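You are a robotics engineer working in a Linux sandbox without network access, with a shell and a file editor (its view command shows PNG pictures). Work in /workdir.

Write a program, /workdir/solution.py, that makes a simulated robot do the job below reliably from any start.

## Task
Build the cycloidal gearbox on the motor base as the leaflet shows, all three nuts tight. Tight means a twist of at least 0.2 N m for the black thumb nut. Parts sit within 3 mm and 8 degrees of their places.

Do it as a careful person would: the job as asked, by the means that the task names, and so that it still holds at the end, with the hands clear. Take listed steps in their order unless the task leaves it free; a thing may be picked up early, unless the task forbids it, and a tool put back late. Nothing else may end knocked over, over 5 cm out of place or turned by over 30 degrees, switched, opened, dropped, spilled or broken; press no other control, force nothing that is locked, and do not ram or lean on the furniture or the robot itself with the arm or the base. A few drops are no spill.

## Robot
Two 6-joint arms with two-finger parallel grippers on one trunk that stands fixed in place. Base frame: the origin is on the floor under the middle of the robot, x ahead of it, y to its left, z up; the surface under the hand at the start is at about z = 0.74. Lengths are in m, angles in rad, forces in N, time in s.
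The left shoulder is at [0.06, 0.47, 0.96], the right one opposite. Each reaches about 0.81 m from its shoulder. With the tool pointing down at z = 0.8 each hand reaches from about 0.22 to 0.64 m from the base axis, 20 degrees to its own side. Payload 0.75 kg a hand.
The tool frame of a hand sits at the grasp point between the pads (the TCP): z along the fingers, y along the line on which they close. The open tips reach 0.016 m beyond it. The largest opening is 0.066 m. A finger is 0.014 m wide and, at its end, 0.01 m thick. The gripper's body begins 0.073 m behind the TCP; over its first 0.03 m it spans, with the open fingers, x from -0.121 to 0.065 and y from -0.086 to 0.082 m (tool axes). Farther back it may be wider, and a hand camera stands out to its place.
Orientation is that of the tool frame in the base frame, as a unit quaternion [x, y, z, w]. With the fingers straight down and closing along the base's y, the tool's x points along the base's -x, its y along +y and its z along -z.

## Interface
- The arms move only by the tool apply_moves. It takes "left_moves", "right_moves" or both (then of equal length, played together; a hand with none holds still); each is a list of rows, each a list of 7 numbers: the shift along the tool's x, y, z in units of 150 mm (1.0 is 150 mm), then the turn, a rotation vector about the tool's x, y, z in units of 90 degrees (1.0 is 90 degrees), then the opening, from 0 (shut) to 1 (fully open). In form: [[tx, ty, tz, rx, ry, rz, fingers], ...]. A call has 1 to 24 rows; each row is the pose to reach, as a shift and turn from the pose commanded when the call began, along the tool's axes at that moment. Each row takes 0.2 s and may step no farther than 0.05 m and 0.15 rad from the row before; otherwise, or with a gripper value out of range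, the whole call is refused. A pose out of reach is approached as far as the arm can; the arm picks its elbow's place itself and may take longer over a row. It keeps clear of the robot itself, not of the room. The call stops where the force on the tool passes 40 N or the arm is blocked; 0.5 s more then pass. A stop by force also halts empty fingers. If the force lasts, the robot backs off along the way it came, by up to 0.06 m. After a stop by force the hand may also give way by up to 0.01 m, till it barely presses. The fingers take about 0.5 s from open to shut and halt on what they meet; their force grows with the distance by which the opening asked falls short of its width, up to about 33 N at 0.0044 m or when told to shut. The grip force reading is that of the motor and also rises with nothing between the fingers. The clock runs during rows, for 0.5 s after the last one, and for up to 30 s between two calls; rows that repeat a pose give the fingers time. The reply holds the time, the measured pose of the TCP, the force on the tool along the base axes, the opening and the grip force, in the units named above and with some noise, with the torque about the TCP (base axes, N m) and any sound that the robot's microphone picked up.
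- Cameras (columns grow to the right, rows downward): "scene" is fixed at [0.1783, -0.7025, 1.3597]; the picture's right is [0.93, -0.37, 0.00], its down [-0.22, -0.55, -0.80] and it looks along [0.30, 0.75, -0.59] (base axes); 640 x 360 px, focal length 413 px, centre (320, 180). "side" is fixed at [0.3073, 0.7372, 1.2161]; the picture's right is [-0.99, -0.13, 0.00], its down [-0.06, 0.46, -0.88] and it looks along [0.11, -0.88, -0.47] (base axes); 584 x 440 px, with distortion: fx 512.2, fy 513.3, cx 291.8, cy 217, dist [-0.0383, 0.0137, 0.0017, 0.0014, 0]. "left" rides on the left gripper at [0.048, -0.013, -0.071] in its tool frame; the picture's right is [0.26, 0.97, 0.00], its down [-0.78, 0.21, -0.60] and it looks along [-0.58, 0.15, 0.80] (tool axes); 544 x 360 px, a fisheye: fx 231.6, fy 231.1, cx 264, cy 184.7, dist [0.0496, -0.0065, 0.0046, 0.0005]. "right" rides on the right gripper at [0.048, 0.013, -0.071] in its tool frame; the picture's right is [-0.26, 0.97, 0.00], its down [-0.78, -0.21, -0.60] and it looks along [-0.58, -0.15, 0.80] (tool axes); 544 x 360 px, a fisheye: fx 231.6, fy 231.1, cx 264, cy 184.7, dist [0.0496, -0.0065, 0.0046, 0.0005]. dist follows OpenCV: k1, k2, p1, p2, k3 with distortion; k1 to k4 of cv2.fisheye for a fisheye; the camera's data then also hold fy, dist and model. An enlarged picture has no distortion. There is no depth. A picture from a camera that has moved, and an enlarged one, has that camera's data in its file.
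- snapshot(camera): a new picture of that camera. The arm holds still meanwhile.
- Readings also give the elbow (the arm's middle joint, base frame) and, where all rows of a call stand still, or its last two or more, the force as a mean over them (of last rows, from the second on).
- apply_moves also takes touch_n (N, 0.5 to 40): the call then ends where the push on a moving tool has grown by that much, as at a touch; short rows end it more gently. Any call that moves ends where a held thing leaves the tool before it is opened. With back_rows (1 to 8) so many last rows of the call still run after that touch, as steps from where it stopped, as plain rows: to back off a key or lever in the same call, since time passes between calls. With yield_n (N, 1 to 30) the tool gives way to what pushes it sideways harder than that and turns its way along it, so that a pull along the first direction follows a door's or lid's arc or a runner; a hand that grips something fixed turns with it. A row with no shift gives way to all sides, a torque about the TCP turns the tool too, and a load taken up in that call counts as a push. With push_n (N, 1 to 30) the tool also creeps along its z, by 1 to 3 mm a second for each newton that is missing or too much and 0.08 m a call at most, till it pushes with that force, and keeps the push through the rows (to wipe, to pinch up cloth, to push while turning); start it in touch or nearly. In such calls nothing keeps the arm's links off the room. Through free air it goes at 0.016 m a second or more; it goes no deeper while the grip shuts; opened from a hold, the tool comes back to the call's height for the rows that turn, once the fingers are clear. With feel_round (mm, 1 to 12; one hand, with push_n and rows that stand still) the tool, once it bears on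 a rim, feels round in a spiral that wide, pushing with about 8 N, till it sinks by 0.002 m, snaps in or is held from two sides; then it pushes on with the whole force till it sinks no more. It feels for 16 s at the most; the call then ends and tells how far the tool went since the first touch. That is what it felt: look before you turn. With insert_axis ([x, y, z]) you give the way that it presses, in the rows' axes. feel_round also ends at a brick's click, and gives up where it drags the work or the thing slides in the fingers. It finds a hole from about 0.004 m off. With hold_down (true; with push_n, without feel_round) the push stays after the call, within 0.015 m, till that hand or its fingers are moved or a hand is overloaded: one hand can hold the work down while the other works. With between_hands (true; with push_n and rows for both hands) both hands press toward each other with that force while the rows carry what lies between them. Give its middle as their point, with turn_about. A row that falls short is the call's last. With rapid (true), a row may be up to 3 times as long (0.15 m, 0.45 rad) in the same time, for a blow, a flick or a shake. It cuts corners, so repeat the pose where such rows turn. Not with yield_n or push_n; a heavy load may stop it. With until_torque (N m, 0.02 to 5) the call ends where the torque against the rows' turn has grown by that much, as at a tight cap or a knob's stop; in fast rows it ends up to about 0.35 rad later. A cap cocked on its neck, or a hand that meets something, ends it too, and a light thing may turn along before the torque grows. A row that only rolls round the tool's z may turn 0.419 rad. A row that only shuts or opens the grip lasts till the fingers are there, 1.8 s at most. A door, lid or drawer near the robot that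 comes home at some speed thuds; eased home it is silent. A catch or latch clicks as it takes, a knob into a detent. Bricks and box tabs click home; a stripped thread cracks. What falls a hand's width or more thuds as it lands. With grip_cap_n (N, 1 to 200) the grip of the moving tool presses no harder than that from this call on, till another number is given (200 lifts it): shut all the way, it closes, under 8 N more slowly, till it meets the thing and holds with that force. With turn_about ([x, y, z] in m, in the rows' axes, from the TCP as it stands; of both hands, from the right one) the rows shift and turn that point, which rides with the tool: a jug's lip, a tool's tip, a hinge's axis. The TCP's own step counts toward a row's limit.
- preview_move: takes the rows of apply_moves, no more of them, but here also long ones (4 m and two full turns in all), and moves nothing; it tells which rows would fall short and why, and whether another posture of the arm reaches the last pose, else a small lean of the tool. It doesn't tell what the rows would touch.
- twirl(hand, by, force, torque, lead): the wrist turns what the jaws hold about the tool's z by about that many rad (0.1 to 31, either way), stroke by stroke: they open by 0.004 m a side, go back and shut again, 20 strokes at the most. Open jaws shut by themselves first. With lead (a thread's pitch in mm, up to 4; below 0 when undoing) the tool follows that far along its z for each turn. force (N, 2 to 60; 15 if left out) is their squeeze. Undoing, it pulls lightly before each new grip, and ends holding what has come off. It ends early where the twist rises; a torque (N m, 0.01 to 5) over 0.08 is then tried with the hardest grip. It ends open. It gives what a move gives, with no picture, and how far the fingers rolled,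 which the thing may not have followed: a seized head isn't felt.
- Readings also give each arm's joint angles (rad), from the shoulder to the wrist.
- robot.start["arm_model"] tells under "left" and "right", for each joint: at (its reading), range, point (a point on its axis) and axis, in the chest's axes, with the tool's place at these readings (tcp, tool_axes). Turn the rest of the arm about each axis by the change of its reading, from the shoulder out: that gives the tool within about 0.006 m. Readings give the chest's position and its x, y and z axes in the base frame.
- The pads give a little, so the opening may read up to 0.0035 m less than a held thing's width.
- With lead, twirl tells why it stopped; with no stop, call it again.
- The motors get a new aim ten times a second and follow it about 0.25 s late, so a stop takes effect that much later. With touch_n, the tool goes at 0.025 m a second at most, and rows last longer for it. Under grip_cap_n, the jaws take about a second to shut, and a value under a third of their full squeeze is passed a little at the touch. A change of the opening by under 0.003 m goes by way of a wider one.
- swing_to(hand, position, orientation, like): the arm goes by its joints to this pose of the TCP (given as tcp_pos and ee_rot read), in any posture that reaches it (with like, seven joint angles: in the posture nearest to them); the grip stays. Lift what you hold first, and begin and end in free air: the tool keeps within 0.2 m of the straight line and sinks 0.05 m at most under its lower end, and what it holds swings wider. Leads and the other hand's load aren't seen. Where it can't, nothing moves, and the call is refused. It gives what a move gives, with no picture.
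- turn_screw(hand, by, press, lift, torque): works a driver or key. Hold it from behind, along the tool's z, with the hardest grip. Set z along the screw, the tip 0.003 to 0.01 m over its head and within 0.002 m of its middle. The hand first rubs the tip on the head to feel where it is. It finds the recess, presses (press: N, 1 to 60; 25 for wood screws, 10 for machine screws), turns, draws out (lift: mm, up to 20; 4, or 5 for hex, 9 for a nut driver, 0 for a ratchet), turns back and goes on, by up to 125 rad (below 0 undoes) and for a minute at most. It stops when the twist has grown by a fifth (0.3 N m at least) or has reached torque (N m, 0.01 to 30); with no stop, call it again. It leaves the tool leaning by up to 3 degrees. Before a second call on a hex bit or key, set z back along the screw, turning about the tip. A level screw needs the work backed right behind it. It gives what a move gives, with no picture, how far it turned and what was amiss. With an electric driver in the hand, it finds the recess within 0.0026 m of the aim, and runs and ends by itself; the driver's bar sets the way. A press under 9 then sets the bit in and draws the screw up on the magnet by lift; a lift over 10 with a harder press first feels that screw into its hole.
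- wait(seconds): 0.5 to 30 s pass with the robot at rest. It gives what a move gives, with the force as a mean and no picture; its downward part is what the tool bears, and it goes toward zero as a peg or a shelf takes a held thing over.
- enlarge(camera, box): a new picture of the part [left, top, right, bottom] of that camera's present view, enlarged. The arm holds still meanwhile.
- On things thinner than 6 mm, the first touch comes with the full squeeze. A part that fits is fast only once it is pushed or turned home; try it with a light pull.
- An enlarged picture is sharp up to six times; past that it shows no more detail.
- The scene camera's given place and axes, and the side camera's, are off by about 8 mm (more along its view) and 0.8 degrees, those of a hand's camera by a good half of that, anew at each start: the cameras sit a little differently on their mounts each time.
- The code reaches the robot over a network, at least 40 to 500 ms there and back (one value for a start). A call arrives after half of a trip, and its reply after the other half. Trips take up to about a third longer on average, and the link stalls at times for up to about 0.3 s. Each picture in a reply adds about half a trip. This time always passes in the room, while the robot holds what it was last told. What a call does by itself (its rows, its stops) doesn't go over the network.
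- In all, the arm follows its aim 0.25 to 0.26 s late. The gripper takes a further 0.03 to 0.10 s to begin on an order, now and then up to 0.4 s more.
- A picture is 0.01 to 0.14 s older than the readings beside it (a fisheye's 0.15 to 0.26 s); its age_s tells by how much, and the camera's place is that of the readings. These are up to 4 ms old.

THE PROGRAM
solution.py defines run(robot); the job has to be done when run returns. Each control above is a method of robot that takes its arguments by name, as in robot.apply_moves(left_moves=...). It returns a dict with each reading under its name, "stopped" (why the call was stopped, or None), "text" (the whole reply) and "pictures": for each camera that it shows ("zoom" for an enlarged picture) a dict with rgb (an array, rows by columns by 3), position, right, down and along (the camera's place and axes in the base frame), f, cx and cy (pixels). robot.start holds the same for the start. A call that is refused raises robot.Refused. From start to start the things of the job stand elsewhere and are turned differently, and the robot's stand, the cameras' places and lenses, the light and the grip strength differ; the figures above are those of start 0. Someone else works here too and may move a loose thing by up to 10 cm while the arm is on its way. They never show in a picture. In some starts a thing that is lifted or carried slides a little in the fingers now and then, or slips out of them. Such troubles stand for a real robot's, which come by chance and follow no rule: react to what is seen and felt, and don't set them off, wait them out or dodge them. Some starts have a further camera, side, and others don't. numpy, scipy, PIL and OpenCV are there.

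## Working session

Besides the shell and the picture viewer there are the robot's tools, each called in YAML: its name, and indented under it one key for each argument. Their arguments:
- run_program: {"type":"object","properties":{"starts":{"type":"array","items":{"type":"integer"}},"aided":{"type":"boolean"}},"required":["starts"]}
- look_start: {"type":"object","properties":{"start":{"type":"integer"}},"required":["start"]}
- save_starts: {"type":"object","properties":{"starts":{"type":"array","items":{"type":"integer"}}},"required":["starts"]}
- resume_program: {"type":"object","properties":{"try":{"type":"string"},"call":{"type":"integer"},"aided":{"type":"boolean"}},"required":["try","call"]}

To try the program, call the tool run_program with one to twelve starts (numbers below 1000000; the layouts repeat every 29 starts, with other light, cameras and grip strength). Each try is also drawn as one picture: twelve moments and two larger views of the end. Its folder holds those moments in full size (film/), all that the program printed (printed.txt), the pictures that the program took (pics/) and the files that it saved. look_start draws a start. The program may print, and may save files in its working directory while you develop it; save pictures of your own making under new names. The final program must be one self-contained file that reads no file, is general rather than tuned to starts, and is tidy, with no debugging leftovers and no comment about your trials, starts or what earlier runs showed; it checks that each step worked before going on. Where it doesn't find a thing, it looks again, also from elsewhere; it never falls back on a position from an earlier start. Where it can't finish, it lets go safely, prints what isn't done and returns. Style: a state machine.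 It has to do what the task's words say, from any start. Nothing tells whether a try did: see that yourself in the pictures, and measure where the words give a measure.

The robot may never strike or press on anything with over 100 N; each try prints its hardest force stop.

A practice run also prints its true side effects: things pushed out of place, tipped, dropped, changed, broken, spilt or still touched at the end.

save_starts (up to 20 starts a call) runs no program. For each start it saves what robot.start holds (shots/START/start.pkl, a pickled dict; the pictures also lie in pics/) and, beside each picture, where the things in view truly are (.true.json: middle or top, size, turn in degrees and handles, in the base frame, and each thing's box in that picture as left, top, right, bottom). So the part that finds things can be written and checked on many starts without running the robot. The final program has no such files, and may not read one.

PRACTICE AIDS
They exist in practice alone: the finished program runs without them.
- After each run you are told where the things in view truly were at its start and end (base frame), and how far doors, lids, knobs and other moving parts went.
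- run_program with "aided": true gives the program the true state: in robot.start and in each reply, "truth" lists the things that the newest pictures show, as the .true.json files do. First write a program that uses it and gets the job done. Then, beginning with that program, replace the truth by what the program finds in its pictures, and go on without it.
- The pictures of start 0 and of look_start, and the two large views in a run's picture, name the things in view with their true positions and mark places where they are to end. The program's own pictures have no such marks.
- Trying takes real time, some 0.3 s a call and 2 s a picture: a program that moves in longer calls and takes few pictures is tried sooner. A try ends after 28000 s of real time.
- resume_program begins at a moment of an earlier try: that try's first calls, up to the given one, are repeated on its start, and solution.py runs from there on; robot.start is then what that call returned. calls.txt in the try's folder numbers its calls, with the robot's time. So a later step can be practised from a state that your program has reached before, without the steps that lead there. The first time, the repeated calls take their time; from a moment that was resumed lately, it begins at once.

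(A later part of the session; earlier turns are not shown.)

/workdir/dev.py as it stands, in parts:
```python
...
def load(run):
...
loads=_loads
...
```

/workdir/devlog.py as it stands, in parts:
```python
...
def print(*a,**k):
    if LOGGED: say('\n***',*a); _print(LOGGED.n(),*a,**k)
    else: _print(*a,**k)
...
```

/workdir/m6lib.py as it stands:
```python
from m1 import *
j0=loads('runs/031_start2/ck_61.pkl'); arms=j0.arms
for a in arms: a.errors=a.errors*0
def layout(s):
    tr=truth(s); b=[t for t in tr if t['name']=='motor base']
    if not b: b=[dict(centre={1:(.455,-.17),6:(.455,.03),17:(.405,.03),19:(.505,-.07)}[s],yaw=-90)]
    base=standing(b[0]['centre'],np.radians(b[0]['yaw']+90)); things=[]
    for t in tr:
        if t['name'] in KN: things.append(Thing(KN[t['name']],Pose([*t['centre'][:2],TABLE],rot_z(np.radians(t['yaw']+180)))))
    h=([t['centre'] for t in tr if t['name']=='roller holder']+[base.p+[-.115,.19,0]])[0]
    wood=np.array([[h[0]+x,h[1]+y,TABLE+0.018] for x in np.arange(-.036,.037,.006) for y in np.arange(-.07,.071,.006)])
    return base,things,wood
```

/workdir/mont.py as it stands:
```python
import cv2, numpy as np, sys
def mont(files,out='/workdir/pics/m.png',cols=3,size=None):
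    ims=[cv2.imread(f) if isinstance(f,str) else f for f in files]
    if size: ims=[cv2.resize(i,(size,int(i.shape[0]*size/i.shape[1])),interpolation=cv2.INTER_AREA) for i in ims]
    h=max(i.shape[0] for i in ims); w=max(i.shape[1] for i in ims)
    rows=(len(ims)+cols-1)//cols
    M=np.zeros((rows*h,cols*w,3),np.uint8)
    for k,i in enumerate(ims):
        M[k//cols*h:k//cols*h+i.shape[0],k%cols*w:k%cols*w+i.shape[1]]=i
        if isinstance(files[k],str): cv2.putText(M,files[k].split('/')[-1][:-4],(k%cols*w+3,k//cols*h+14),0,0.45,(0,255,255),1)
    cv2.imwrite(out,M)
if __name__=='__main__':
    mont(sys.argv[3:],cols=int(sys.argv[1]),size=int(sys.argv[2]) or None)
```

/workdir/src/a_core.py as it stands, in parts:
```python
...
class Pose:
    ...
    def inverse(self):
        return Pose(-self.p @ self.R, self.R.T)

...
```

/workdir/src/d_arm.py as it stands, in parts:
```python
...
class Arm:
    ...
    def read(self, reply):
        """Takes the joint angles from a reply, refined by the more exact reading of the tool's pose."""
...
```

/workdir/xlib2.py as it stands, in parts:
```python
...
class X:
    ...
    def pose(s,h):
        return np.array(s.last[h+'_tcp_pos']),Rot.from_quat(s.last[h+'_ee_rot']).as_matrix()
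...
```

View /workdir/runs/035_start2/film.png

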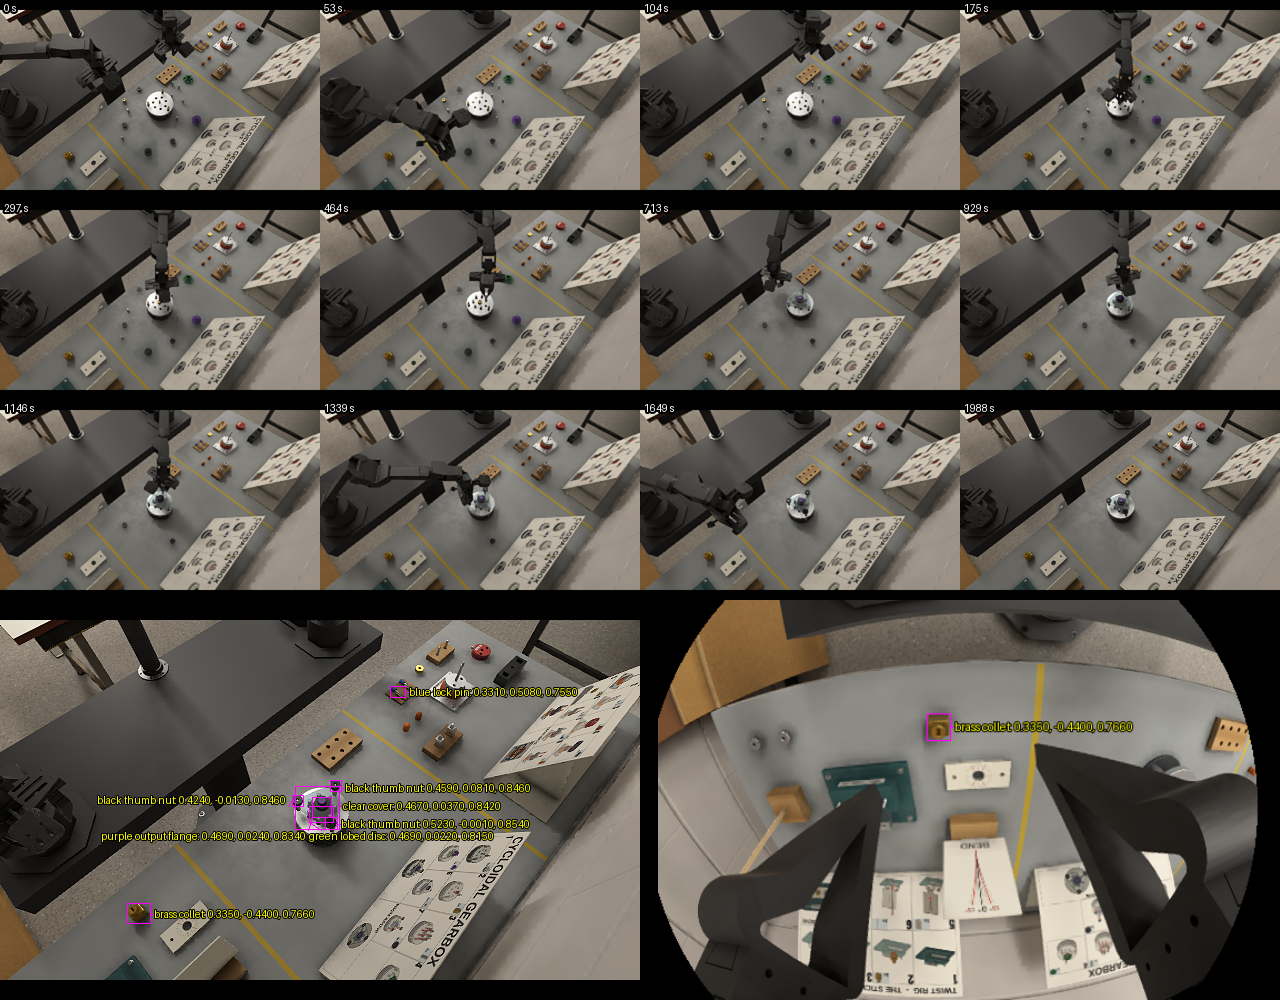

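```bash
cd /workdir && cut -c1-900 runs/035_start2/trace.txt | grep -v "^ *[0-9]* t[0-9]* \(take \|bring\|choose\)" | head -c 24000
```

```text
  0 t0 prepare f0.91/132 b0.85/874 f0.90/127 b0.80/857 b0.79/869 b0.79/885 b0.80/811 b0.79/824 f0.90/137 b0.85/869 f0.91/128 b0.74/893 b0.78/865 b0.77/890 b0.80/829 b0.78/812 
  61 t187 take_stock [('co', 0.578, -0.174), ('di', 0.443, 0.277), ('fl', 0.639, 0.106), ('ca', 0.287, -0.073), ('nu', 0.624, -0.056), ('nu', 0.396, -0.162), ('nu', 0.292, 0.032), ('ro', 0.404, 0.184), ('ro', 0.352, -0.099), ('ro', 0.562, 0.045), ('ro', 0.439, -0.214), ('ro', 0.517, 0.14), ('ro', 0.444, 0.192), ('ro', 0.453, 0.124)] 
  61 t201 approach cam [ 0.287 -0.073] look 0.88 (1.2,0.3,1.7,-3102.9) plan left tilt 0.20 cost 0.2 look 0.84 (-0.6,-0.4,0.1,-16.4) plan left tilt 0.20 cost 0.2 
  74 t257 insert hand 0.83 (-0.1,0.0,0.3,2.0,31.9) base 0.70/541 (-0.5,-0.2,0.4) off (0.9,0.4,60.7,9.0,9.1,-36.3) go (0.6,0.5,-3.9) hand 0.84 (-0.2,0.1,0.2,-1.1,13.5) base 0.70/446 (0.3,0.1,0.5) off (0.2,0.4,30.8,-3.9,-3.5,-11.3) go (-0.2,1.0,-1.6) go (0.4,0.2,-1.2) go (0.3,-0.2,0.4) go (-0.3,-0.1,-0.6) go (-0.1,-0.1,-0.9) go (0.4,-0.2,3.2) hand 0.86 (0.5,-0.0,-0.4,14.4,-11.9) base 0.75/313 (-0.0,-0.1,0.5) off (0.3,0.5,0.5,20.2,4.9,8.6) w22.8 go (0.0,0.5,-3.7) 
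  86 t288 inspect base 0.71/483 (-0.2,0.1,0.8) seated 0.77 (-0.0,-0.0,-0.4,7.8) 
  87 t296 approach roller [0.517 0.14 ] look 0.67 (1.6,0.7,-1.3,-0.0) plan left tilt 0.05 cost 0.0 
  96 t325 insert hand 0.88 (0.4,-0.2,-1.3,-4.5,0.0) base 0.73/469 (0.4,0.0,0.5) off (0.4,-1.9,76.4,3.5,-1.9,0.0) go (0.6,-0.3,0.5) hand 0.77 (0.7,-0.0,-1.0,19.9,-0.1) base 0.74/233 (0.2,0.3,0.3) off (-0.5,-0.5,15.5,5.8,20.2,7.2) go (0.2,-0.6,-1.6) go (-0.3,-0.5,0.3) go (0.5,-0.4,4.1) hand 0.78 (0.7,0.0,-1.0,9.1,-0.0) base 0.75/211 (0.2,0.1,0.2) off (-0.3,-0.4,2.3,1.4,7.3,4.3) 
*** Setback: the roller stops 2 mm short of its seat 
  103 t345 recover 
  108 t358 insert hand 0.85 (-0.5,0.3,1.3,-28.4,0.4) base 0.75/553 (-0.5,-0.1,-0.2) off (0.9,-1.0,74.6,-14.6,-24.1,-1.6) go (-0.1,0.2,-1.7) hand 0.90 (0.3,-0.2,-0.2,18.0,-0.1) base 0.70/250 (0.4,-0.3,0.3) off (-0.9,0.5,12.1,6.8,21.1,0.3) go (-0.3,0.4,-2.8) go (-0.7,0.4,-3.2) go (-0.6,0.4,4.2) hand 0.83 (-0.4,0.1,0.2,-7.3,0.1) base 0.71/237 (-0.1,0.1,0.3) off (-0.2,0.3,0.9,3.1,-7.2,-1.0) w14.8 go (0.1,0.8,-4.0) 
  117 t379 inspect base 0.72/424 (-0.2,0.1,0.2) seated 0.76 (0.0,0.0,0.1,-0.0) 
  118 t386 approach roller [0.444 0.192] look 0.73 (1.4,-0.9,-0.9,-0.0) plan left tilt 0.10 cost 0.0 
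  128 t419 insert hand 0.83 (-0.3,0.1,0.9,1.5,-0.7) base 0.71/882 (-0.1,0.1,0.3) off (1.0,-1.2,75.2,1.5,2.9,-1.2) go (0.2,-0.5,-0.5) hand 0.76 (0.7,-0.2,-1.1,20.8,0.7) base 0.71/668 (-0.0,0.1,0.1) off (-0.7,-0.3,14.6,17.5,16.7,1.7) go (-0.7,-0.3,-3.2) go (0.1,-0.2,0.8) go (1.0,-0.7,3.1) hand 0.77 (0.6,0.0,-0.8,10.0,-1.0) base 0.72/561 (0.2,-0.3,0.3) off (0.3,-0.2,0.6,-5.9,10.0,3.2) w14.8 go (-0.3,0.6,-3.6) 
  137 t442 inspect base 0.73/800 (-0.2,0.2,0.5) seated 0.71 (0.2,-0.1,-0.2,-0.0) 
  138 t449 approach roller [0.404 0.184] look 0.79 (0.4,-0.9,-0.1,0.0) plan left tilt 0.02 cost 0.0 
  147 t476 insert hand 0.83 (0.2,0.0,-0.5,-4.1,0.0) base 0.73/808 (0.4,-0.2,-0.1) off (0.6,-0.7,77.7,6.6,-9.0,-1.2) go (-0.2,-1.0,0.3) hand 0.83 (0.1,-0.1,0.2,4.4,-0.1) base 0.72/351 (-0.5,-0.1,0.2) off (0.2,-0.8,13.7,-0.3,-0.1,-5.5) go (-0.3,-0.6,-0.8) go (-0.2,-0.1,-0.3) go (0.5,-0.4,3.6) hand 0.83 (0.4,0.2,-0.3,7.3,0.2) base 0.75/295 (0.3,0.0,0.1) off (-0.1,-0.1,1.1,9.5,5.1,1.2) w14.7 go (-0.2,0.4,-3.2) 
  156 t496 inspect base 0.74/501 (-0.1,0.2,0.2) seated 0.73 (0.2,-0.1,-0.4,-0.0) 
  157 t502 approach roller [0.453 0.124] look 0.76 (2.4,-1.9,-1.1,0.0) plan left tilt 0.16 cost 0.1 
  166 t524 insert hand 0.89 (-0.4,0.2,1.1,2.1,0.0) base 0.69/1155 (-0.6,0.8,-1.5) off (-0.6,0.1,73.0,9.1,-2.6,-4.6) go (0.6,-0.4,-0.2) hand 0.82 (0.5,-0.3,-1.3,-20.7,-0.2) base 0.71/850 (0.5,-0.9,0.2) off (-0.5,1.1,13.3,-11.6,-5.3,-1.3) go (0.1,1.0,-1.1) go (-0.0,0.1,-0.5) go (0.4,-0.4,2.9) hand 0.67 (0.7,-0.2,0.6,-10.0,0.6) base 0.71/714 (0.2,-0.1,0.4) off (-0.4,0.1,-1.0,-7.6,-6.2,-0.1) w14.9 go (-0.7,0.4,-4.1) 
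  175 t548 inspect base 0.71/1026 (-0.0,0.1,0.3) seated 0.77 (0.0,-0.1,-0.6,-0.0) 
  178 t562 approach roller [ 0.439 -0.214] look 0.85 (1.1,-0.5,-0.3,-0.0) plan right tilt 0.20 cost 0.2 
  188 t593 insert hand 0.80 (0.1,-0.0,-0.3,-3.2,0.0) base 0.77/1157 (-0.8,-0.5,-0.3) off (1.9,0.2,82.5,9.5,-13.5,-1.2) go (-0.5,-0.6,-2.0) hand 0.83 (-0.1,-0.1,0.5,9.5,-0.4) base 0.77/492 (0.2,0.4,0.5) off (-0.6,-1.0,10.7,-10.6,7.5,-3.4) go (-0.8,-0.4,-2.8) go (-0.2,-0.4,-1.4) go (-0.2,-0.3,2.6) hand 0.81 (-0.2,0.1,0.0,-9.8,0.3) base 0.76/412 (0.0,0.1,0.6) off (-0.3,-0.2,-0.4,7.0,-2.8,-0.2) w14.8 go (-0.7,-0.8,-3.1) 
  197 t621 inspect base 0.79/770 (0.1,-0.3,0.7) seated 0.80 (0.1,-0.0,0.0,0.0) 
  200 t634 approach roller [ 0.352 -0.099] look 0.75 (1.8,-0.3,0.0,0.0) plan left tilt 0.32 cost 0.3 
  210 t663 insert hand 0.91 (-0.2,0.2,0.5,-0.2,0.5) base 0.69/1087 (0.2,0.7,0.4) off (-0.7,-0.4,71.7,8.9,-0.9,4.7) go (-0.3,-0.0,-0.7) hand 0.72 (2.8,0.0,2.1,135.3,0.3) base 0.70/1107 (0.1,-0.1,0.8) off (-1.6,1.9,10.1,120.6,71.4,-1.2) go (-0.5,-0.1,-4.0) go (-0.2,-0.2,-0.2) go (0.4,-0.8,4.2) hand 0.82 (0.8,-0.1,-0.4,-8.3,-0.8) base 0.73/972 (-0.4,0.2,-1.1) off (0.4,-0.4,3.3,-13.4,-8.5,-2.9) 
*** Setback: the roller stops 3 mm short of its seat 
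  217 t685 recover 
  222 t699 insert hand 0.88 (-2.1,0.2,2.5,-319.2,-3.0) base 0.66/1159 (1.0,1.0,0.8) off (-0.1,-3.0,73.2,-208.5,-248.0,-26.7) go (-4.8,4.8,2.4) hand 0.73 (0.5,-0.1,-0.7,24.2,1.1) base 0.67/1138 (0.5,-0.2,0.8) off (-5.2,5.0,16.9,23.8,6.4,-0.7) go (0.9,-1.4,-1.3) go (0.7,-0.2,-2.3) go (0.8,-0.2,2.4) hand 0.91 (0.9,-0.2,-0.1,-3.8,-0.6) base 0.69/1059 (0.2,0.1,0.7) off (-0.1,0.0,-0.5,-9.7,-3.4,-3.0) w14.9 go (-1.6,1.7,-1.2) 
  231 t724 inspect base 0.66/1215 (0.2,-0.3,0.8) seated 0.73 (0.2,-0.1,-0.5,-0.0) 
  232 t727 approach roller [0.562 0.045] look 0.84 (0.1,-1.4,-0.1,-0.0) plan left tilt 0.48 cost 1.5 
  241 t753 insert hand 0.90 (0.1,-0.1,-0.5,-16.7,-2.4) base 0.68/1130 (-0.6,0.4,0.9) off (-0.2,-1.1,76.4,-18.9,-12.6,2.8) go (-0.5,-1.5,0.5) hand 0.87 (0.3,-0.1,-0.7,-6.4,0.8) base 0.71/936 (-0.2,-0.2,0.8) off (-0.9,-1.2,14.9,-7.2,-1.3,-8.6) go (0.0,1.3,-0.8) go (-0.5,0.3,-0.3) go (0.9,-1.0,3.4) hand 0.78 (-15.2,-0.2,9.9,-329.9,2.4) base 0.73/822 (0.2,0.0,0.9) off (12.2,-15.2,-1.9,-254.8,-217.1,-3.2) w14.8 go (0.5,0.6,-3.6) 
  250 t780 inspect base 0.70/1185 (-0.0,0.2,1.2) seated 0.79 (0.1,0.0,-0.2,0.0) 
  251 t783 approach disc [0.443 0.277] look 0.86 (-0.9,-1.1,0.6,-9.1) plan left tilt 0.15 cost 0.2 
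  261 t816 insert hand 0.83 (0.0,0.0,-0.0,1.2,0.0) base 0.68/833 (0.2,-0.4,0.2) off (-0.3,0.1,65.2,4.3,-1.3,-5.6) go (0.6,-1.0,0.2) hand 0.82 (-0.0,-0.0,0.0,-1.4,0.3) base 0.71/769 (-0.0,0.1,0.5) off (0.5,-1.0,30.9,-2.1,6.0,-3.3) go (0.3,0.1,-3.6) go (0.3,-1.1,2.3) go (0.6,-0.3,-0.3) go (0.6,-0.2,0.1) go (0.5,-0.4,0.3) go (0.7,-0.6,4.1) hand 0.81 (0.7,0.1,-0.2,35.0,-3.5) base 0.74/668 (0.0,-0.2,0.8) off (0.4,0.2,0.9,32.0,12.0,4.3) w28.8 go (-0.1,0.7,-2.8) 
  273 t862 inspect base 0.71/1249 (-0.0,0.2,0.7) seated 0.84 (0.1,0.2,0.1,4.1) 
  274 t865 approach flange [0.639 0.106] look 0.08 (-6.1,10.2,2.7,403.8) 
*** Setback: the flange is not where it was seen 
  276 t873 recover 
  279 t878 survey 
  310 t956 take_stock [('co', 0.578, -0.172), ('fl', 0.652, 0.162), ('nu', 0.394, -0.162), ('nu', 0.292, 0.034), ('nu', 0.624, -0.056)] 
  311 t981 approach flange [0.652 0.162] look 0.79 (-0.4,0.1,0.0,-42.6) plan left tilt 0.42 cost 0.6 
  321 t1013 insert hand 0.71 (0.2,-0.0,0.1,5.0,2.0) base 0.71/1281 (-0.1,0.5,0.8) off (-1.7,0.7,57.8,10.6,8.5,-3.8) go (-0.5,-0.2,-0.5) hand 0.78 (-0.4,0.1,-0.3,-15.0,-2.1) base 0.72/935 (-0.1,-0.1,0.7) off (-0.3,0.0,24.0,-3.2,-7.2,-0.7) go (-1.3,1.1,-1.8) go (0.3,0.4,-0.2) go (-1.6,-0.7,-0.5) go (0.4,0.4,0.1) go (0.6,-0.4,3.2) hand 0.78 (0.5,-0.1,-0.1,12.7,2.0) base 0.73/828 (0.4,-0.1,0.6) off (-0.2,0.1,0.2,6.7,9.9,-5.9) w24.9 go (-1.4,-0.2,-3.2) 
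  332 t1045 inspect base 0.54/1583 (-0.4,-0.1,0.6) seated 0.83 (0.0,0.1,0.2,-0.5) 
  335 t1053 approach cover [ 0.578 -0.172] look 0.62 (-1.8,-1.8,0.2,2041.8) plan right tilt 0.34 cost 0.3 
  345 t1073 insert hand 0.63 (-0.1,0.1,0.3,-0.8,2.1) base 0.65/1372 (-0.3,-0.6,0.7) off (-0.7,0.7,41.2,-2.6,-0.0,-5.1) go (-0.4,-0.1,0.4) hand 0.63 (-0.0,-0.0,-0.3,14.7,-3.1) base 0.66/1283 (0.1,0.2,0.9) off (-0.5,-0.4,34.6,-11.9,13.6,5.0) go (-0.3,-0.7,-4.8) go (-0.2,-0.2,-0.8) go (-0.2,0.5,-2.0) go (-0.0,-0.0,-2.0) go (-0.5,-0.5,-1.4) go (0.4,0.4,3.1) hand 0.66 (0.2,-0.0,-0.2,17.3,1.3) base 0.65/1091 (-0.1,0.3,0.7) off (0.5,0.0,0.4,-10.6,4.5,2.1) w41.1 go (-0.2,-0.4,-2.4) 
  357 t1105 inspect base 0.60/1436 (-0.1,-0.3,0.8) seated 0.68 (0.5,-0.1,0.3,-0.8) 
  360 t1115 approach nut [0.292 0.034] look 0.85 (0.4,-1.6,-0.0,0.0) plan left tilt 0.00 cost 0.0 
  370 t1136 insert hand 0.84 (0.0,-0.0,-0.2,-2.4,0.0) base 0.62/803 (0.6,0.3,0.2) off (-1.4,-0.4,26.0,-4.8,-11.1,0.6) go (0.3,0.1,-0.5) hand 0.85 (-0.1,0.0,0.1,-2.0,0.0) base 0.62/805 (0.0,-0.2,0.7) off (0.5,0.2,10.0,-4.4,0.9,-1.7) go (0.5,0.6,0.2) go (-0.8,-0.4,0.3) go (-0.0,-0.1,2.1) hand 0.81 (0.2,-0.0,-0.0,2.7,-0.0) base 0.63/772 (0.0,-0.0,0.4) off (-0.1,0.1,-0.6,-2.5,4.4,-1.8) w30.4 go (0.6,1.8,-3.0) 
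  379 t1157 inspect base 0.55/1308 (-0.3,0.2,0.4) seated 0.84 (-0.4,-0.0,-0.8,-0.0) 
  380 t1159 screw base 0.56/1300 (0.1,0.1,0.3) seated 0.85 (-0.3,-0.1,0.0,0.0) go (-0.6,-0.7,0.8) w24.9 T0.01/0.01 w34.9 w24.8 T0.03/0.03 w35.0 w25.0 T0.06/0.06 w34.9 w25.1 T0.06/0.06 w34.8 w24.9 T-0.01/-0.01 w34.9 w25.0 T0.08/0.08 w35.1 go (-0.9,0.8,-3.6) base 0.56/1255 (0.1,-0.2,0.7) seated 0.87 (-0.3,-0.0,-4.4,-0.0) 
  410 t1254 screw base 0.56/1272 (0.1,0.1,0.2) seated 0.87 (-0.3,-0.1,-0.1,-0.0) go (0.1,-0.9,0.6) w25.3 T0.00/-0.00 w35.2 go (-0.7,0.8,-3.2) base 0.56/1249 (-0.1,0.1,0.4) seated 0.87 (-0.3,-0.1,-0.3,-0.0) 
  420 t1279 screw base 0.56/1292 (-0.0,-0.0,0.1) seated 0.88 (-0.3,-0.1,-0.0,-0.0) 
  422 t1284 tighten go (0.3,0.6,-0.9) go (-0.9,-0.5,-0.9) w24.5 go (-0.4,0.2,1.0) T0.03/0.03 go (-0.4,0.0,0.8) T0.06/0.06 go (-0.5,-0.0,0.8) T0.06/0.06 go (-0.5,-0.0,0.8) T0.07/0.07 w34.6 go (0.2,-0.2,-0.5) w24.7 go (0.4,-0.1,1.4) T0.01/0.01 go (0.3,-0.3,1.3) T0.05/0.05 go (-0.0,-0.4,1.3) T0.10/0.10 go (-0.4,-0.6,1.1) T0.07/0.07 w34.6 go (-0.2,0.1,0.7) w25.0 go (0.6,-0.1,1.4) T0.10/0.10 go (0.2,-0.3,1.4) T0.02/0.02 go (-0.1,-0.7,0.6) T0.02/0.02 go (-0.5,-0.9,0.5) T0.02/0.02 w34.9 go (1.3,1.1,-0.0) w24.6 go (0.8,-0.2,2.0) T0.07/0.07 go (0.4,-0.4,2.0) T0.07/0.07 go (0.0,-0.7,1.9) T0.10/0.10 go (-0.2,-1.0,2.1) T0.03/0.03 w34.7 go (-0.7,2.4,-3.4) w24.7 go (-1.3,1.0,-1.4) T0.05/0.05 go (-1.3,0.9,-0.9) T0.08/0.08 go (-0.8,0.8,-0.7) T0.07/0.07 go (-0.5,0.7,-0.6) T0.07/0.07 w34.7 go (0.9,-0.1,0.6) w24.6 go (1.1,-0.3,2.6) T0.03/0.03 go (0.6,-0.7,2.5) T0.05/0.05 go (0.3,-0.9,2.2) T0.01/0.01 go (-0
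*** Setback: the nut does not get tight 
  474 t1520 recover 
  477 t1523 screw base 0.52/1292 (0.4,0.4,-0.2) seated 0.86 (-0.2,-0.2,-0.1,-0.0) 
  479 t1527 tighten go (0.1,-1.3,1.9) go (0.0,-0.9,-2.0) w24.6 go (0.2,-0.3,0.1) T0.27/0.27 go (0.2,-0.5,0.2) T0.17/0.17 go (0.2,-0.6,0.3) T0.12/0.12 go (-0.0,-0.8,0.3) T0.05/0.05 go (-0.3,-0.7,0.5) T0.22/0.22 go (-0.6,0.1,0.1) T0.13/0.13 go (-0.5,-0.3,-0.2) T0.10/0.10 go (-0.7,-0.0,-0.3) T0.24/0.24 go (-0.7,-0.3,-0.2) T0.20/0.20 w34.8 go (0.3,0.6,-0.3) w24.7 go (0.8,-0.7,1.7) T0.19/0.19 go (1.0,-1.1,1.3) T0.19/0.19 go (0.4,-1.0,1.3) T0.15/0.15 go (-0.2,-0.2,1.2) T0.09/0.09 go (-0.3,-0.3,0.8) T0.14/0.14 go (0.1,-1.0,0.4) T0.12/0.12 go (-0.7,-0.1,0.3) T0.13/0.13 go (-0.7,-0.2,0.5) T0.14/0.14 go (-0.6,-0.4,0.6) T0.24/0.24 w34.8 go (1.4,0.6,0.9) w24.7 go (0.6,-0.4,2.6) T0.17/0.17 go (0.8,-0.9,2.2) T0.25/0.25 go (0.7,-1.1,1.9) T0.16/0.16 go (0.6,-1.1,1.5) T0.08/0.08 go (0.4,-0.9,1.4) T0.16/0.16 go (-0.0,-0.9,1.3) T0.20/0.20 go (-0.1,-1.0,1.0) T0.05/0.05 go (-0.3,-1.0,0.8) T0.12/0.12 go (-0.5
*** Setback: the nut does not get tight 
  555 t1921 recover 
  558 t1925 screw base 0.54/1298 (-0.2,0.0,-0.3) seated 0.87 (-0.3,-0.2,-0.0,-0.0) 
  560 t1931 tighten go (1.0,-0.6,1.1) go (1.1,0.2,0.4) w24.7 go (0.3,-0.3,1.4) T0.11/0.11 go (0.2,-0.8,1.2) T0.20/0.20 go (0.2,-0.9,0.8) T0.05/0.05 go (-0.1,-1.1,0.6) T0.19/0.19 go (-0.2,-1.2,0.4) T0.15/0.15 go (-0.5,-1.4,-0.1) T0.17/0.17 go (-0.8,-0.8,0.0) T0.18/0.18 w34.4 go (-1.2,-0.3,-1.5) w24.7 go (0.3,-0.0,0.5) T0.08/0.08 go (-0.2,-0.3,0.3) T0.19/0.19 go (-0.2,-0.4,0.1) T0.13/0.13 go (-0.4,-0.6,0.2) T0.09/0.09 go (-0.4,-0.9,0.3) T0.21/0.21 go (-0.6,-0.7,0.3) T0.16/0.16 go (-0.8,-0.2,0.2) T0.13/0.13 w34.6 go (1.2,1.7,0.1) w24.9 go (0.8,-0.7,1.5) T0.12/0.12 go (0.5,-1.0,1.1) T0.19/0.19 go (0.3,-1.0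,0.9) T0.13/0.13 go (0.1,-1.1,0.7) T0.09/0.09 go (-0.0,-1.1,0.5) T0.21/0.21 go (-0.1,-1.6,0.4) T0.18/0.18 go (-0.5,-1.0,0.3) T0.11/0.11 w34.8 go (-0.6,0.5,-0.9) w24.5 go (0.5,-0.2,0.5) T0.09/0.09 go (0.4,-1.0,-0.3) T0.20/0.20 go (-0.1,-0.5,-0.4) T0.12/0.12 go (-0.4,-0.5,-0.1) T0.12/0.12 go 
*** Setback: the nut does not get tight 
  633 t2369 recover 
  636 t2375 screw base 0.55/1281 (-0.3,0.3,-0.2) seated 0.88 (-0.2,-0.1,-0.4,-0.0) 
  638 t2382 tighten go (1.0,-0.5,1.0) go (0.4,-0.4,-1.2) w24.6 go (0.3,-0.4,0.7) T0.13/0.13 go (0.8,-1.2,-0.1) T0.24/0.24 go (0.1,-1.1,-0.0) T0.17/0.17 go (-0.3,-0.7,0.2) T0.10/0.10 go (-0.4,-0.7,0.2) T0.13/0.13 go (-0.6,-0.8,0.2) T0.22/0.22 go (-0.7,0.3,0.3) T0.09/0.09 w34.7 go (1.9,0.8,0.4) w24.9 go (1.2,-0.7,2.0) T0.14/0.14 go (0.8,-1.1,1.6) T0.17/0.17 go (0.6,-1.4,1.1) T0.17/0.17 go (0.1,-1.1,0.6) T0.03/0.03 go (-0.2,-0.9,0.4) T0.12/0.12 go (-0.5,0.1,0.2) T0.23/0.23 go (-0.5,-0.5,-0.2) T0.05/0.05 w34.8 go (1.5,0.9,0.1) w24.7 go (0.7,-0.5,1.9) T0.14/0.14 go (0.3,-0.9,1.4) T0.26/0.26 go (0.5,-1.4,1.5) T0.17/0.17 go (0.0,-1.2,1.4) T0.08/0.08 go (-0.2,-0.7,1.0) T0.08/0.08 go (-0.3,-0.9,0.8) T0.20/0.20 go (-0.5,-0.6,0.7) T0.15/0.15 w34.6 go (-12.1,-2.5,-4.9) w0.1 
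*** Setback: the fingers do not close on the nut 
  671 t2663 recover w8.0 
  675 t2686 screw base 0.53/1297 (4.7,2.8,0.2) seated 0.88 (-0.3,-0.1,-0.0,-0.0) 
  677 t2692 tighten go (0.4,-0.9,1.0) go (-0.0,0.4,-2.9) w25.0 go (-0.5,-0.0,-0.7) T0.18/0.18 go (-0.2,-0.1,-0.3) T0.13/0.13 go (-0.3,-0.2,-0.0) T0.15/0.15 go (-0.3,-0.3,0.2) T0.21/0.21 go (-0.2,-0.5,0.6) T0.22/0.22 go (-0.3,-0.7,0.4) T0.16/0.16 go (-0.4,-0.8,0.0) T0.07/0.07 go (-0.5,-0.7,-0.0) T0.20/0.20 go (-0.5,-0.8,-0.0) T0.21/0.21 w34.5 go (0.3,-0.0,0.8) w24.9 go (0.5,-0.4,1.5) T0.17/0.17 go (0.4,-0.5,1.3) T0.19/0.19 go (0.2,-0.5,0.8) T0.13/0.13 go (-0.3,-0.2,0.4) T0.14/0.14 go (-0.1,-0.6,-0.1) T0.16/0.16 go (-0.4,-0.4,-0.4) T0.12/0.12 go (-0.4,-0.5,-0.4) T0.08/0.08 go (-0.6,-0.6,-0.1) T0.18/0.18 go (-0.9,-0.7,0.4) T0.13/0.13 w34.6 go (0.5,0.3,0.3) w24.9 go (0.1,-0.2,2.0) T0.20/0.20 go (0.1,-0.4,1.5) T0.12/0.12 go (0.2,-0.3,1.1) T0.11/0.11 go (0.1,-0.5,0.9) T0.20/0.20 go (-0.3,-0.3,0.6) T0.17/0.17 go (-0.4,-0.3,0.2) T0.14/0.14 go (-0.3,-0.7,-0.2) T0.06/0.06 go (-0.3,-0.9,-0.1) T0.12
  738 t3143 approach nut [ 0.394 -0.162] look 0.84 (-0.4,-0.4,0.2,-0.0) plan right tilt 0.15 cost 0.1 
  747 t3178 insert hand 0.82 (0.0,0.0,-0.0,0.1,0.4) base 0.69/789 (-0.6,-0.3,0.7) off (0.5,0.3,24.4,1.6,0.6,-4.9) go (0.0,-0.2,-0.7) hand 0.83 (0.0,-0.0,0.0,1.0,-0.1) base 0.71/678 (0.1,0.1,0.7) off (-0.2,-0.3,10.4,-2.7,2.4,-3.2) go (-0.2,-0.8,0.6) go (-0.2,-0.0,-0.4) go (0.1,-0.3,2.7) hand 0.84 (-0.0,0.0,0.1,-4.5,0.3) base 0.69/630 (0.1,-0.1,0.5) off (-0.1,-0.3,-0.3,1.7,1.6,-1.8) w30.5 go (0.1,-0.3,-2.4) 
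  756 t3226 inspect base 0.61/1330 (0.1,0.2,1.2) seated 0.86 (-0.0,-0.3,-0.4,-0.0) 
  757 t3228 screw base 0.63/1375 (-0.3,-0.0,0.5) seated 0.87 (-0.0,-0.4,0.0,-0.0) go (-0.2,0.2,-0.3) w25.1 T0.04/0.04 w35.2 w25.0 T0.02/0.02 w35.0 w25.3 T0.05/0.05 w35.3 w24.9 T0.05/0.05 w35.2 w25.3 T0.01/0.01 w35.3 w25.2 T0.06/0.06 w35.1 go (-0.4,-0.2,-1.5) base 0.63/1325 (1.6,-2.1,0.7) seated 0.87 (-0.1,-0.3,-4.9,-0.0) 
  787 t3452 screw base 0.63/1349 (-0.0,-0.1,0.3) seated 0.87 (-0.0,-0.3,0.0,-0.0) go (0.1,0.0,0.6) w25.5 T0.03/0.04 w34.5 go (-0.4,-0.4,-2.9) base 0.62/1308 (-0.0,0.0,0.8) seated 0.87 (-0.1,-0.3,-0.4,-0.0) 
  797 t3498 screw base 0.63/1318 (0.1,0.1,0.4) seated 0.87 (-0.0,-0.3,-0.1,-0.0) 
  799 t3504 tighten go (0.0,-0.2,-1.2) go (0.1,0.9,-0.7) w24.9 go (0.6,0.9,1.2) T0.04/0.03 go (0.9,0.6,1.3) T0.05/0.04 go (1.2,0.2,1.1) T0.06/0.03 go (1.5,-0.4,1.1) T0.06/0.03 w34.8 go (0.5,0.8,-0.6) w24.6 go (0.4,0.6,1.2) T0.01/-0.03 go (0.5,0.3,1.2) T0.04/0.02 go (0.9,0.1,1.1) T0.05/0.03 go (1.2,-0.3,0.9) T0.04/0.02 w34.5 go (-0.5,0.6,-1.0) w24.9 go (0.0,0.3,1.0) T0.06/0.03 go (0.4,0.3,0.8) T0.07/0.06 go (0.6,-0.1,0.8) T0.06/0.03 go (0.9,-0.5,0.8) T0.08/0.04 w35.1 go (0.1,1.2,-0.8) w24.9 go (0.8,1.2,1.1) T0.04/0.01 go (0.9,0.8,1.2) T0.14/0.13 go (0.9,-0.1,1.1) T0.18/0.17 go (0.9,-0.2,1.0) T0.22/0.21 go (1.0,-0.3,0.9) T0.27/0.26 go (1.0,-0.5,0.9) T0.25/0.23 w34.8 go (-0.9,0.6,-0.3) w24.7 go (0.5,1.3,1.6) T0.24/0.23 go (0.5,0.8,1.6) T0.21/0.20 go (0.7,0.7,1.7) T0.11/0.10 go (0.9,0.4,1.9) T0.12/0.12 go (0.7,0.1,2.0) T0.26/0.26 go (1.3,0.1,1.6) T0.16/0.16 go (1.3,0.0,1.5) T0.17/0.15 go (1.
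  844 t3838 approach nut [ 0.624 -0.056] look 0.83 (-1.2,-1.0,0.3,-0.0) plan right tilt 0.56 cost 1.3 
  853 t3875 insert hand 0.86 (-0.3,-0.1,0.4,0.5,0.5) base 0.61/1285 (-0.4,-0.4,1.0) off (-0.1,1.0,24.5,2.4,1.8,-2.4) go (-0.2,0.5,-1.1) hand 0.85 (-0.0,-0.0,0.1,1.0,0.4) base 0.61/1443 (0.1,-0.1,0.8) off (-0.4,0.5,10.1,-5.6,1.9,5.0) go (0.4,-0.6,-2.1) go (-0.0,0.0,-2.6) go (-0.0,-0.1,3.4) hand 0.85 (-0.0,0.0,-0.1,-9.4,-0.7) base 0.62/1484 (0.2,0.1,0.9) off (-0.3,-0.5,0.4,3.6,-3.1,0.8) w31.4 go (0.1,0.6,-3.5) 
  862 t3919 inspect base 0.61/1289 (-0.3,0.1,1.1) seated 0.87 (-0.1,-0.3,-0.1,0.0) 
  863 t3921 screw base 0.51/1242 (0.9,0.7,0.6) seated 0.86 (0.2,-0.3,-0.2,0.0) go (1.3,1.5,0.1) w0.2 
*** Setback: the fingers do not close on the nut 
  871 t3968 recover w7.9 
  875 t3990 screw base 0.49/1391 (3.3,-3.1,0.6) seated 0.85 (0.0,-0.3,0.1,-0.0) go (0.5,-0.1,-0.3) w0.0 
*** Setback: the fingers do not close on the nut 
  881 t4023 recover w6.8 
  885 t4048 screw base 0.50/1251 (3.2,-5.3,0.9) seated 0.25 (-0.0,-0.2,16.9,0.0) 
*** Setback: the nut is not on its seat 
  888 t4058 recover 
  891 t4064 survey 
  922 t4167 take_stock [] 
*** Setback: no nut is found 
  922 t4168 recover 
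  925 t4174 survey 
  954 t4261 take_stock [] 
*** Setback: no nut is found 
  954 t4262 recover 
  957 t4267 survey 
  987 t4370 take_stock [] 
*** Setback: no nut is found 
  987 t4371 recover 
  990 t4378 survey 
  1019 t4477 take_stock [] 
*** Setback: no nut is found 
  1019 t4478 recover 
  1022 t4482 survey 
  1051 t4547 take_stock [] 
*** Setback: no nut is found 
  1051 t4549 recover 
  1054 t4552 survey 
  1084 t4640 take_stock [] 
*** Setback: no nut is found 
  1084 t4642 give_up 
*** Not done: 1 x nut 
*** calls 1092 real 4662 s 
```

```bash
cd /workdir && ls runs; for f in y1.py y2.py n1.py; do echo "== $f"; cat $f; done; for d in runs/02[5-9]* runs/03[0-4]*; do echo "== $d"; wc -c $d/printed.txt; done
```

```text
001_start0
003_start3
004_start0
005_start0
006_start0
007_start0
008_start0
008_start1
008_start13
008_start15
008_start2
008_start5
009_start0
009_start1
009_start3
009_start9
010_start0
010_start1
010_start3
011_start0
012_start0
013_start0
014_start0
015_start0
016_start0
017_start0
018_start0
019_start0
020_start0
021_start0
022_start0
023_start0
024_start0
025_start0
026_start0
027_start0
028_start0
029_start0
030_start0
031_start10
031_start2
031_start4
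031_start5
031_start6
031_start7
031_start8
031_start9
032_start0
033_start0
034_start0
035_start0
035_start2
== y1.py
def main(r):
    j=Job(r); V=[]
    for a in j.arms: a.swing(a.rest_pose()); a.parked=True
    for a in j.arms:
        j.use(a); vs=j.calibrate_arm(a); j.station=j.base.p
        V+=[(a,v) for v in vs+j.overlook(a,np.zeros(3))]
    for a,v in V: a.register(v)
    j.views=[(v.call,v.pose,cv2.imencode('.png',v.covered)[1]) for a,v in V]
    print(j.base.p,np.degrees(j.base.yaw),[(a.sighted('base'),a.sighted('fingers')) for a in j.arms]); r.checkpoint(j)
== y2.py
def main(r):
    a=Arm(r,'right'); b=Arm(r,'left'); b.swing(Pose([0.1,0.15,1.3],leaning(-1.5,1.2))); cam=View(r.start['pictures']['side'],picture_pose(r.start['pictures']['side']))
    c=np.array([.42,0.0,1.0]); d=cam.pose.p-c; d/=length(d); h=np.cross(d,UP); h/=length(h); dn=np.cross(d,h); dn*=-np.sign(dn[2])
    for k,(R,w) in enumerate(((np.c_[np.cross(d,dn),d,dn],.03),(np.c_[-d,np.cross(dn,-d),dn],.03),(np.c_[-d,np.cross(dn,-d),dn],.066),(np.c_[dn,np.cross(d,dn),d],.03),(np.c_[dn,np.cross(d,dn),d],.066))):
        try:
            t=Pose(c+R[:,2]*0.07,R)
            for _ in range(1): a.swing(t)
            a.set_width(w)
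            u=cam.project(a.tool([-0.01,0,-0.07])); bx=np.clip(np.r_[u-85,u+85],0,[584,440,584,440])
            r.enlarge(camera='side',box=[int(x) for x in bx]); r.keep(tool=a.tool,w=a.width)
        except Exception as e: print(k,e)
== n1.py
from m6lib import *
def gaps(room,tool,width):
    pieces=[*finger_hulls(width),*BODY]; out=[]
    for pc in pieces:
        E=ConvexHull(pc).equations; out.append(min((tool.inverse()(room.points)@E[:,:3].T+E[:,3]).max(1).min(),(tool(pc)[:,2]-TABLE).min()+0.004))
    return np.array(out)*1e3
for s,p in ((6,(.577,.021)),(8,(.642,-.014)),(9,None),(14,(.567,-.014)),(15,(.607,.075)),(15,(.672,.081)),(16,(.593,-.045)),(18,(.601,-.026))):
    base,loose,wood=layout(s)
    t=min(loose,key=lambda t:length(t.pose.p[:2]-p)) if p else [t for t in loose if t.kind is CAM][0]
    print('start',s,t.kind.name,t.pose.p[:2],'rel',(t.pose.p-base.p)[:2],'near',[(o.kind.name,(o.pose.p-t.pose.p)[:2].round(3).tolist()) for o in loose if o is not t and length(o.pose.p-t.pose.p)<0.1])
    for label,others in (('all',[o.points() for o in loose if o is not t]),('base only',[])):
        room=Room(base.p,np.concatenate([base(rings(BASE_DRUMS)),wood]+others)); S=Stance(arms,room,t,OPEN_BY)
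        for a in range(2):
            r,c=np.unravel_index(S.costs[a].argmin(),S.costs[a].shape); tool=t.pose@grip_on(t.kind,HEADINGS[c],TILTS[r])
            if np.isfinite(S.costs[a,r,c]): print('   ',label,arms[a].name,'cost %.1f awk %.1f'%(S.costs[a,r,c],S.awkwardness(arms[a],tool)),'tilt',TILTS[r],'head %.0f radial %.0f'%(np.degrees(np.arctan2(tool.R[1,2],tool.R[0,2])),np.degrees(arms[a].heading(t.pose.p))),arms[a].joints_for(tool).round(2),gaps(room,tool,t.kind.grip_width+OPEN_BY).round())
== runs/025_start0
1292 runs/025_start0/printed.txt
== runs/026_start0
1543 runs/026_start0/printed.txt
== runs/027_start0
1122 runs/027_start0/printed.txt
== runs/028_start0
1445 runs/028_start0/printed.txt
== runs/029_start0
1513 runs/029_start0/printed.txt
== runs/030_start0
748 runs/030_start0/printed.txt
== runs/031_start10
285 runs/031_start10/printed.txt
== runs/031_start2
283 runs/031_start2/printed.txt
== runs/031_start4
285 runs/031_start4/printed.txt
== runs/031_start5
289 runs/031_start5/printed.txt
== runs/031_start6
284 runs/031_start6/printed.txt
== runs/031_start7
286 runs/031_start7/printed.txt
== runs/031_start8
287 runs/031_start8/printed.txt
== runs/031_start9
287 runs/031_start9/printed.txt
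== runs/032_start0
19 runs/032_start0/printed.txt
== runs/033_start0
638 runs/033_start0/printed.txt
== runs/034_start0
97 runs/034_start0/printed.txt
```

```bash
cd /workdir && cat > q1.py <<'E'
from dev import *
log,notes=load('runs/035_start2')
j=loads('runs/035_start2/ck_863.pkl')
for n in list(range(862,890)):
    name,k,r,t=log[n]
    a=j.arms[0]
    if 'right_tcp_pos' in r:
        a.read({**r,'stopped':None}); T=j.base.inverse()@a.tool
        print(n,name,{x:(len(y) if isinstance(y,list) else y) for x,y in k.items()},'t%.0f'%t,r['t'],(T.p*1e3).round(1),'tilt %.2f'%np.arccos(-T.R[2,2]),a.q.round(2),'w%.1f'%(a.width*1e3),r['right_contact_force'],r['right_ft_torque'],r.get('stopped'))
    else: print(n,name)
print(j.base.p,j.base.yaw,j.seat.pose.p)
E
python3 q1.py
```

```text
862 apply_moves {'right_moves': 5} t3919 1528.2 [54.8 -5.4 95.3] tilt 0.53 [ 0.84  0.87  0.83 -0.02  0.9   0.01] w31.4 [-1.7, -0.7, -4.7] [0.2, -0.12, -0.02] None
863 enlarge
864 apply_moves {'right_moves': 15} t3927 1532.8 [  57.9 -219.6  282.5] tilt 0.31 [ 0.6   0.31  1.09 -0.03  1.41  0.05] w31.4 [12.6, 8.4, 5.2] [0.14, -0.2, 0.0] None
865 apply_moves {'right_moves': 14} t3932 1536.2 [-126.1 -477.2  256.9] tilt 0.00 [ 0.27 -0.51  2.05 -0.04  1.58  0.09] w31.4 [7.4, 1.9, 3.0] [0.16, -0.18, 0.08] None
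866 apply_moves {'left_moves': 14} t3937 1539.7 [-126.6 -477.7  256.6] tilt 0.00 [ 0.27 -0.51  2.05 -0.04  1.59  0.09] w31.4 [5.5, 2.2, 2.2] [0.08, -0.17, 0.05] None
867 apply_moves {'left_moves': 13} t3940 1542.9 [-127.  -478.   256.4] tilt 0.00 [ 0.27 -0.51  2.05 -0.04  1.59  0.09] w31.4 [5.2, 1.3, 1.2] [0.09, -0.12, 0.03] None
868 enlarge
869 apply_moves {'left_moves': 7} t3945 1545.6 [-127.2 -478.2  256.3] tilt 0.00 [ 0.27 -0.51  2.05 -0.04  1.59  0.09] w31.4 [4.2, 2.1, 1.1] [0.11, -0.11, 0.02] None
870 apply_moves {'left_moves': 6} t3955 1547.6 [-127.4 -478.3  256.2] tilt 0.00 [ 0.27 -0.51  2.05 -0.04  1.59  0.09] w31.4 [3.7, 1.5, -0.2] [0.05, -0.12, 0.02] None
871 apply_moves {'left_moves': 1, 'grip_cap_n': 12} t3967 1549.6 [-127.4 -478.5  256.2] tilt 0.00 [ 0.27 -0.51  2.05 -0.04  1.59  0.09] w31.4 [4.9, 1.2, 0.0] [0.09, -0.08, 0.01] None
872 wait {'seconds': 0.5} t3974 1550.9 [-127.5 -478.5  256.2] tilt 0.00 [ 0.27 -0.51  2.05 -0.04  1.59  0.09] w31.4 [4.3, 1.1, 0.7] [0.1, -0.07, 0.05] None
873 apply_moves {'left_moves': 1, 'grip_cap_n': 200} t3982 1552.3 [-127.6 -478.6  256.2] tilt 0.00 [ 0.27 -0.51  2.05 -0.04  1.59  0.09] w31.4 [3.1, 1.5, 0.0] [0.07, -0.07, 0.03] None
874 apply_moves {'left_moves': 6} t3989 1554.1 [-127.8 -478.6  256.4] tilt 0.00 [ 0.27 -0.51  2.05 -0.04  1.59  0.09] w31.4 [3.9, 2.3, 1.3] [-0.03, 0.03, -0.03] None
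875 swing_to {'hand': 'left', 'position': 3, 'orientation': 4, 'like': 7} t3990 1555.0 [-127.8 -478.7  256.4] tilt 0.00 [ 0.27 -0.51  2.05 -0.04  1.59  0.09] w31.4 [4.9, 2.4, 1.9] [-0.03, 0.02, -0.05] None
876 apply_moves {'left_moves': 12} t3994 1558.4 [-128.1 -478.9  256.2] tilt 0.00 [ 0.27 -0.51  2.05 -0.04  1.59  0.09] w31.4 [3.3, 1.8, 0.5] [-0.04, 0.04, -0.03] None
877 apply_moves {'left_moves': 12} t3998 1561.6 [-128.1 -479.   256.2] tilt 0.00 [ 0.27 -0.51  2.05 -0.04  1.59  0.09] w31.4 [3.9, 1.3, 1.5] [-0.07, 0.06, -0.04] None
878 enlarge
879 apply_moves {'left_moves': 9} t4003 1564.5 [-128.1 -479.1  256.2] tilt 0.00 [ 0.27 -0.51  2.05 -0.04  1.59  0.09] w31.4 [3.5, 1.3, 0.8] [-0.02, 0.05, 0.0] None
880 apply_moves {'left_moves': 6} t4014 1566.4 [-128.3 -479.3  256.3] tilt 0.00 [ 0.27 -0.52  2.05 -0.04  1.59  0.09] w31.4 [3.9, 0.7, 0.9] [0.0, 0.04, -0.03] None
881 apply_moves {'left_moves': 1, 'grip_cap_n': 12} t4023 1568.2 [-128.3 -479.3  256.3] tilt 0.00 [ 0.27 -0.52  2.05 -0.04  1.59  0.09] w31.4 [2.8, 1.5, 0.9] [-0.06, 0.01, -0.04] None
882 wait {'seconds': 0.5} t4031 1569.6 [-128.2 -479.3  256.2] tilt 0.00 [ 0.27 -0.52  2.05 -0.04  1.59  0.09] w31.4 [2.4, 1.8, -0.5] [-0.03, 0.06, -0.02] None
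883 apply_moves {'left_moves': 1, 'grip_cap_n': 200} t4038 1570.6 [-128.2 -479.3  256.2] tilt 0.00 [ 0.27 -0.52  2.05 -0.04  1.59  0.09] w31.4 [2.3, 1.1, -0.5] [-0.02, 0.06, -0.03] None
884 apply_moves {'left_moves': 6} t4046 1572.4 [-128.3 -479.3  256.2] tilt 0.00 [ 0.27 -0.52  2.05 -0.04  1.59  0.09] w31.4 [2.6, 0.4, -0.2] [-0.01, 0.05, -0.05] None
885 swing_to {'hand': 'left', 'position': 3, 'orientation': 4, 'like': 7} t4048 1573.4 [-128.3 -479.3  256.2] tilt 0.00 [ 0.27 -0.52  2.05 -0.04  1.59  0.09] w31.4 [2.8, 1.6, 0.4] [0.0, 0.01, -0.07] None
886 apply_moves {'left_moves': 12} t4052 1576.7 [-128.3 -479.4  256.4] tilt 0.00 [ 0.27 -0.52  2.05 -0.04  1.59  0.09] w31.4 [2.0, 0.6, -0.3] [0.0, 0.01, -0.03] None
887 apply_moves {'left_moves': 12} t4056 1579.7 [-128.4 -479.4  256.4] tilt 0.00 [ 0.27 -0.52  2.05 -0.04  1.59  0.09] w31.4 [1.2, 1.5, 0.9] [0.01, 0.02, -0.01] None
888 enlarge
889 wait {'seconds': 0.5} t4061 1581.6 [-128.4 -479.4  256.5] tilt 0.00 [ 0.27 -0.52  2.05 -0.04  1.59  0.09] w31.4 [1.5, 1.0, 0.7] [-0.02, 0.03, -0.05] None
[0.4606 0.0316 0.804 ] -0.15727740829825912 [0.058 0.    0.04 ]
```

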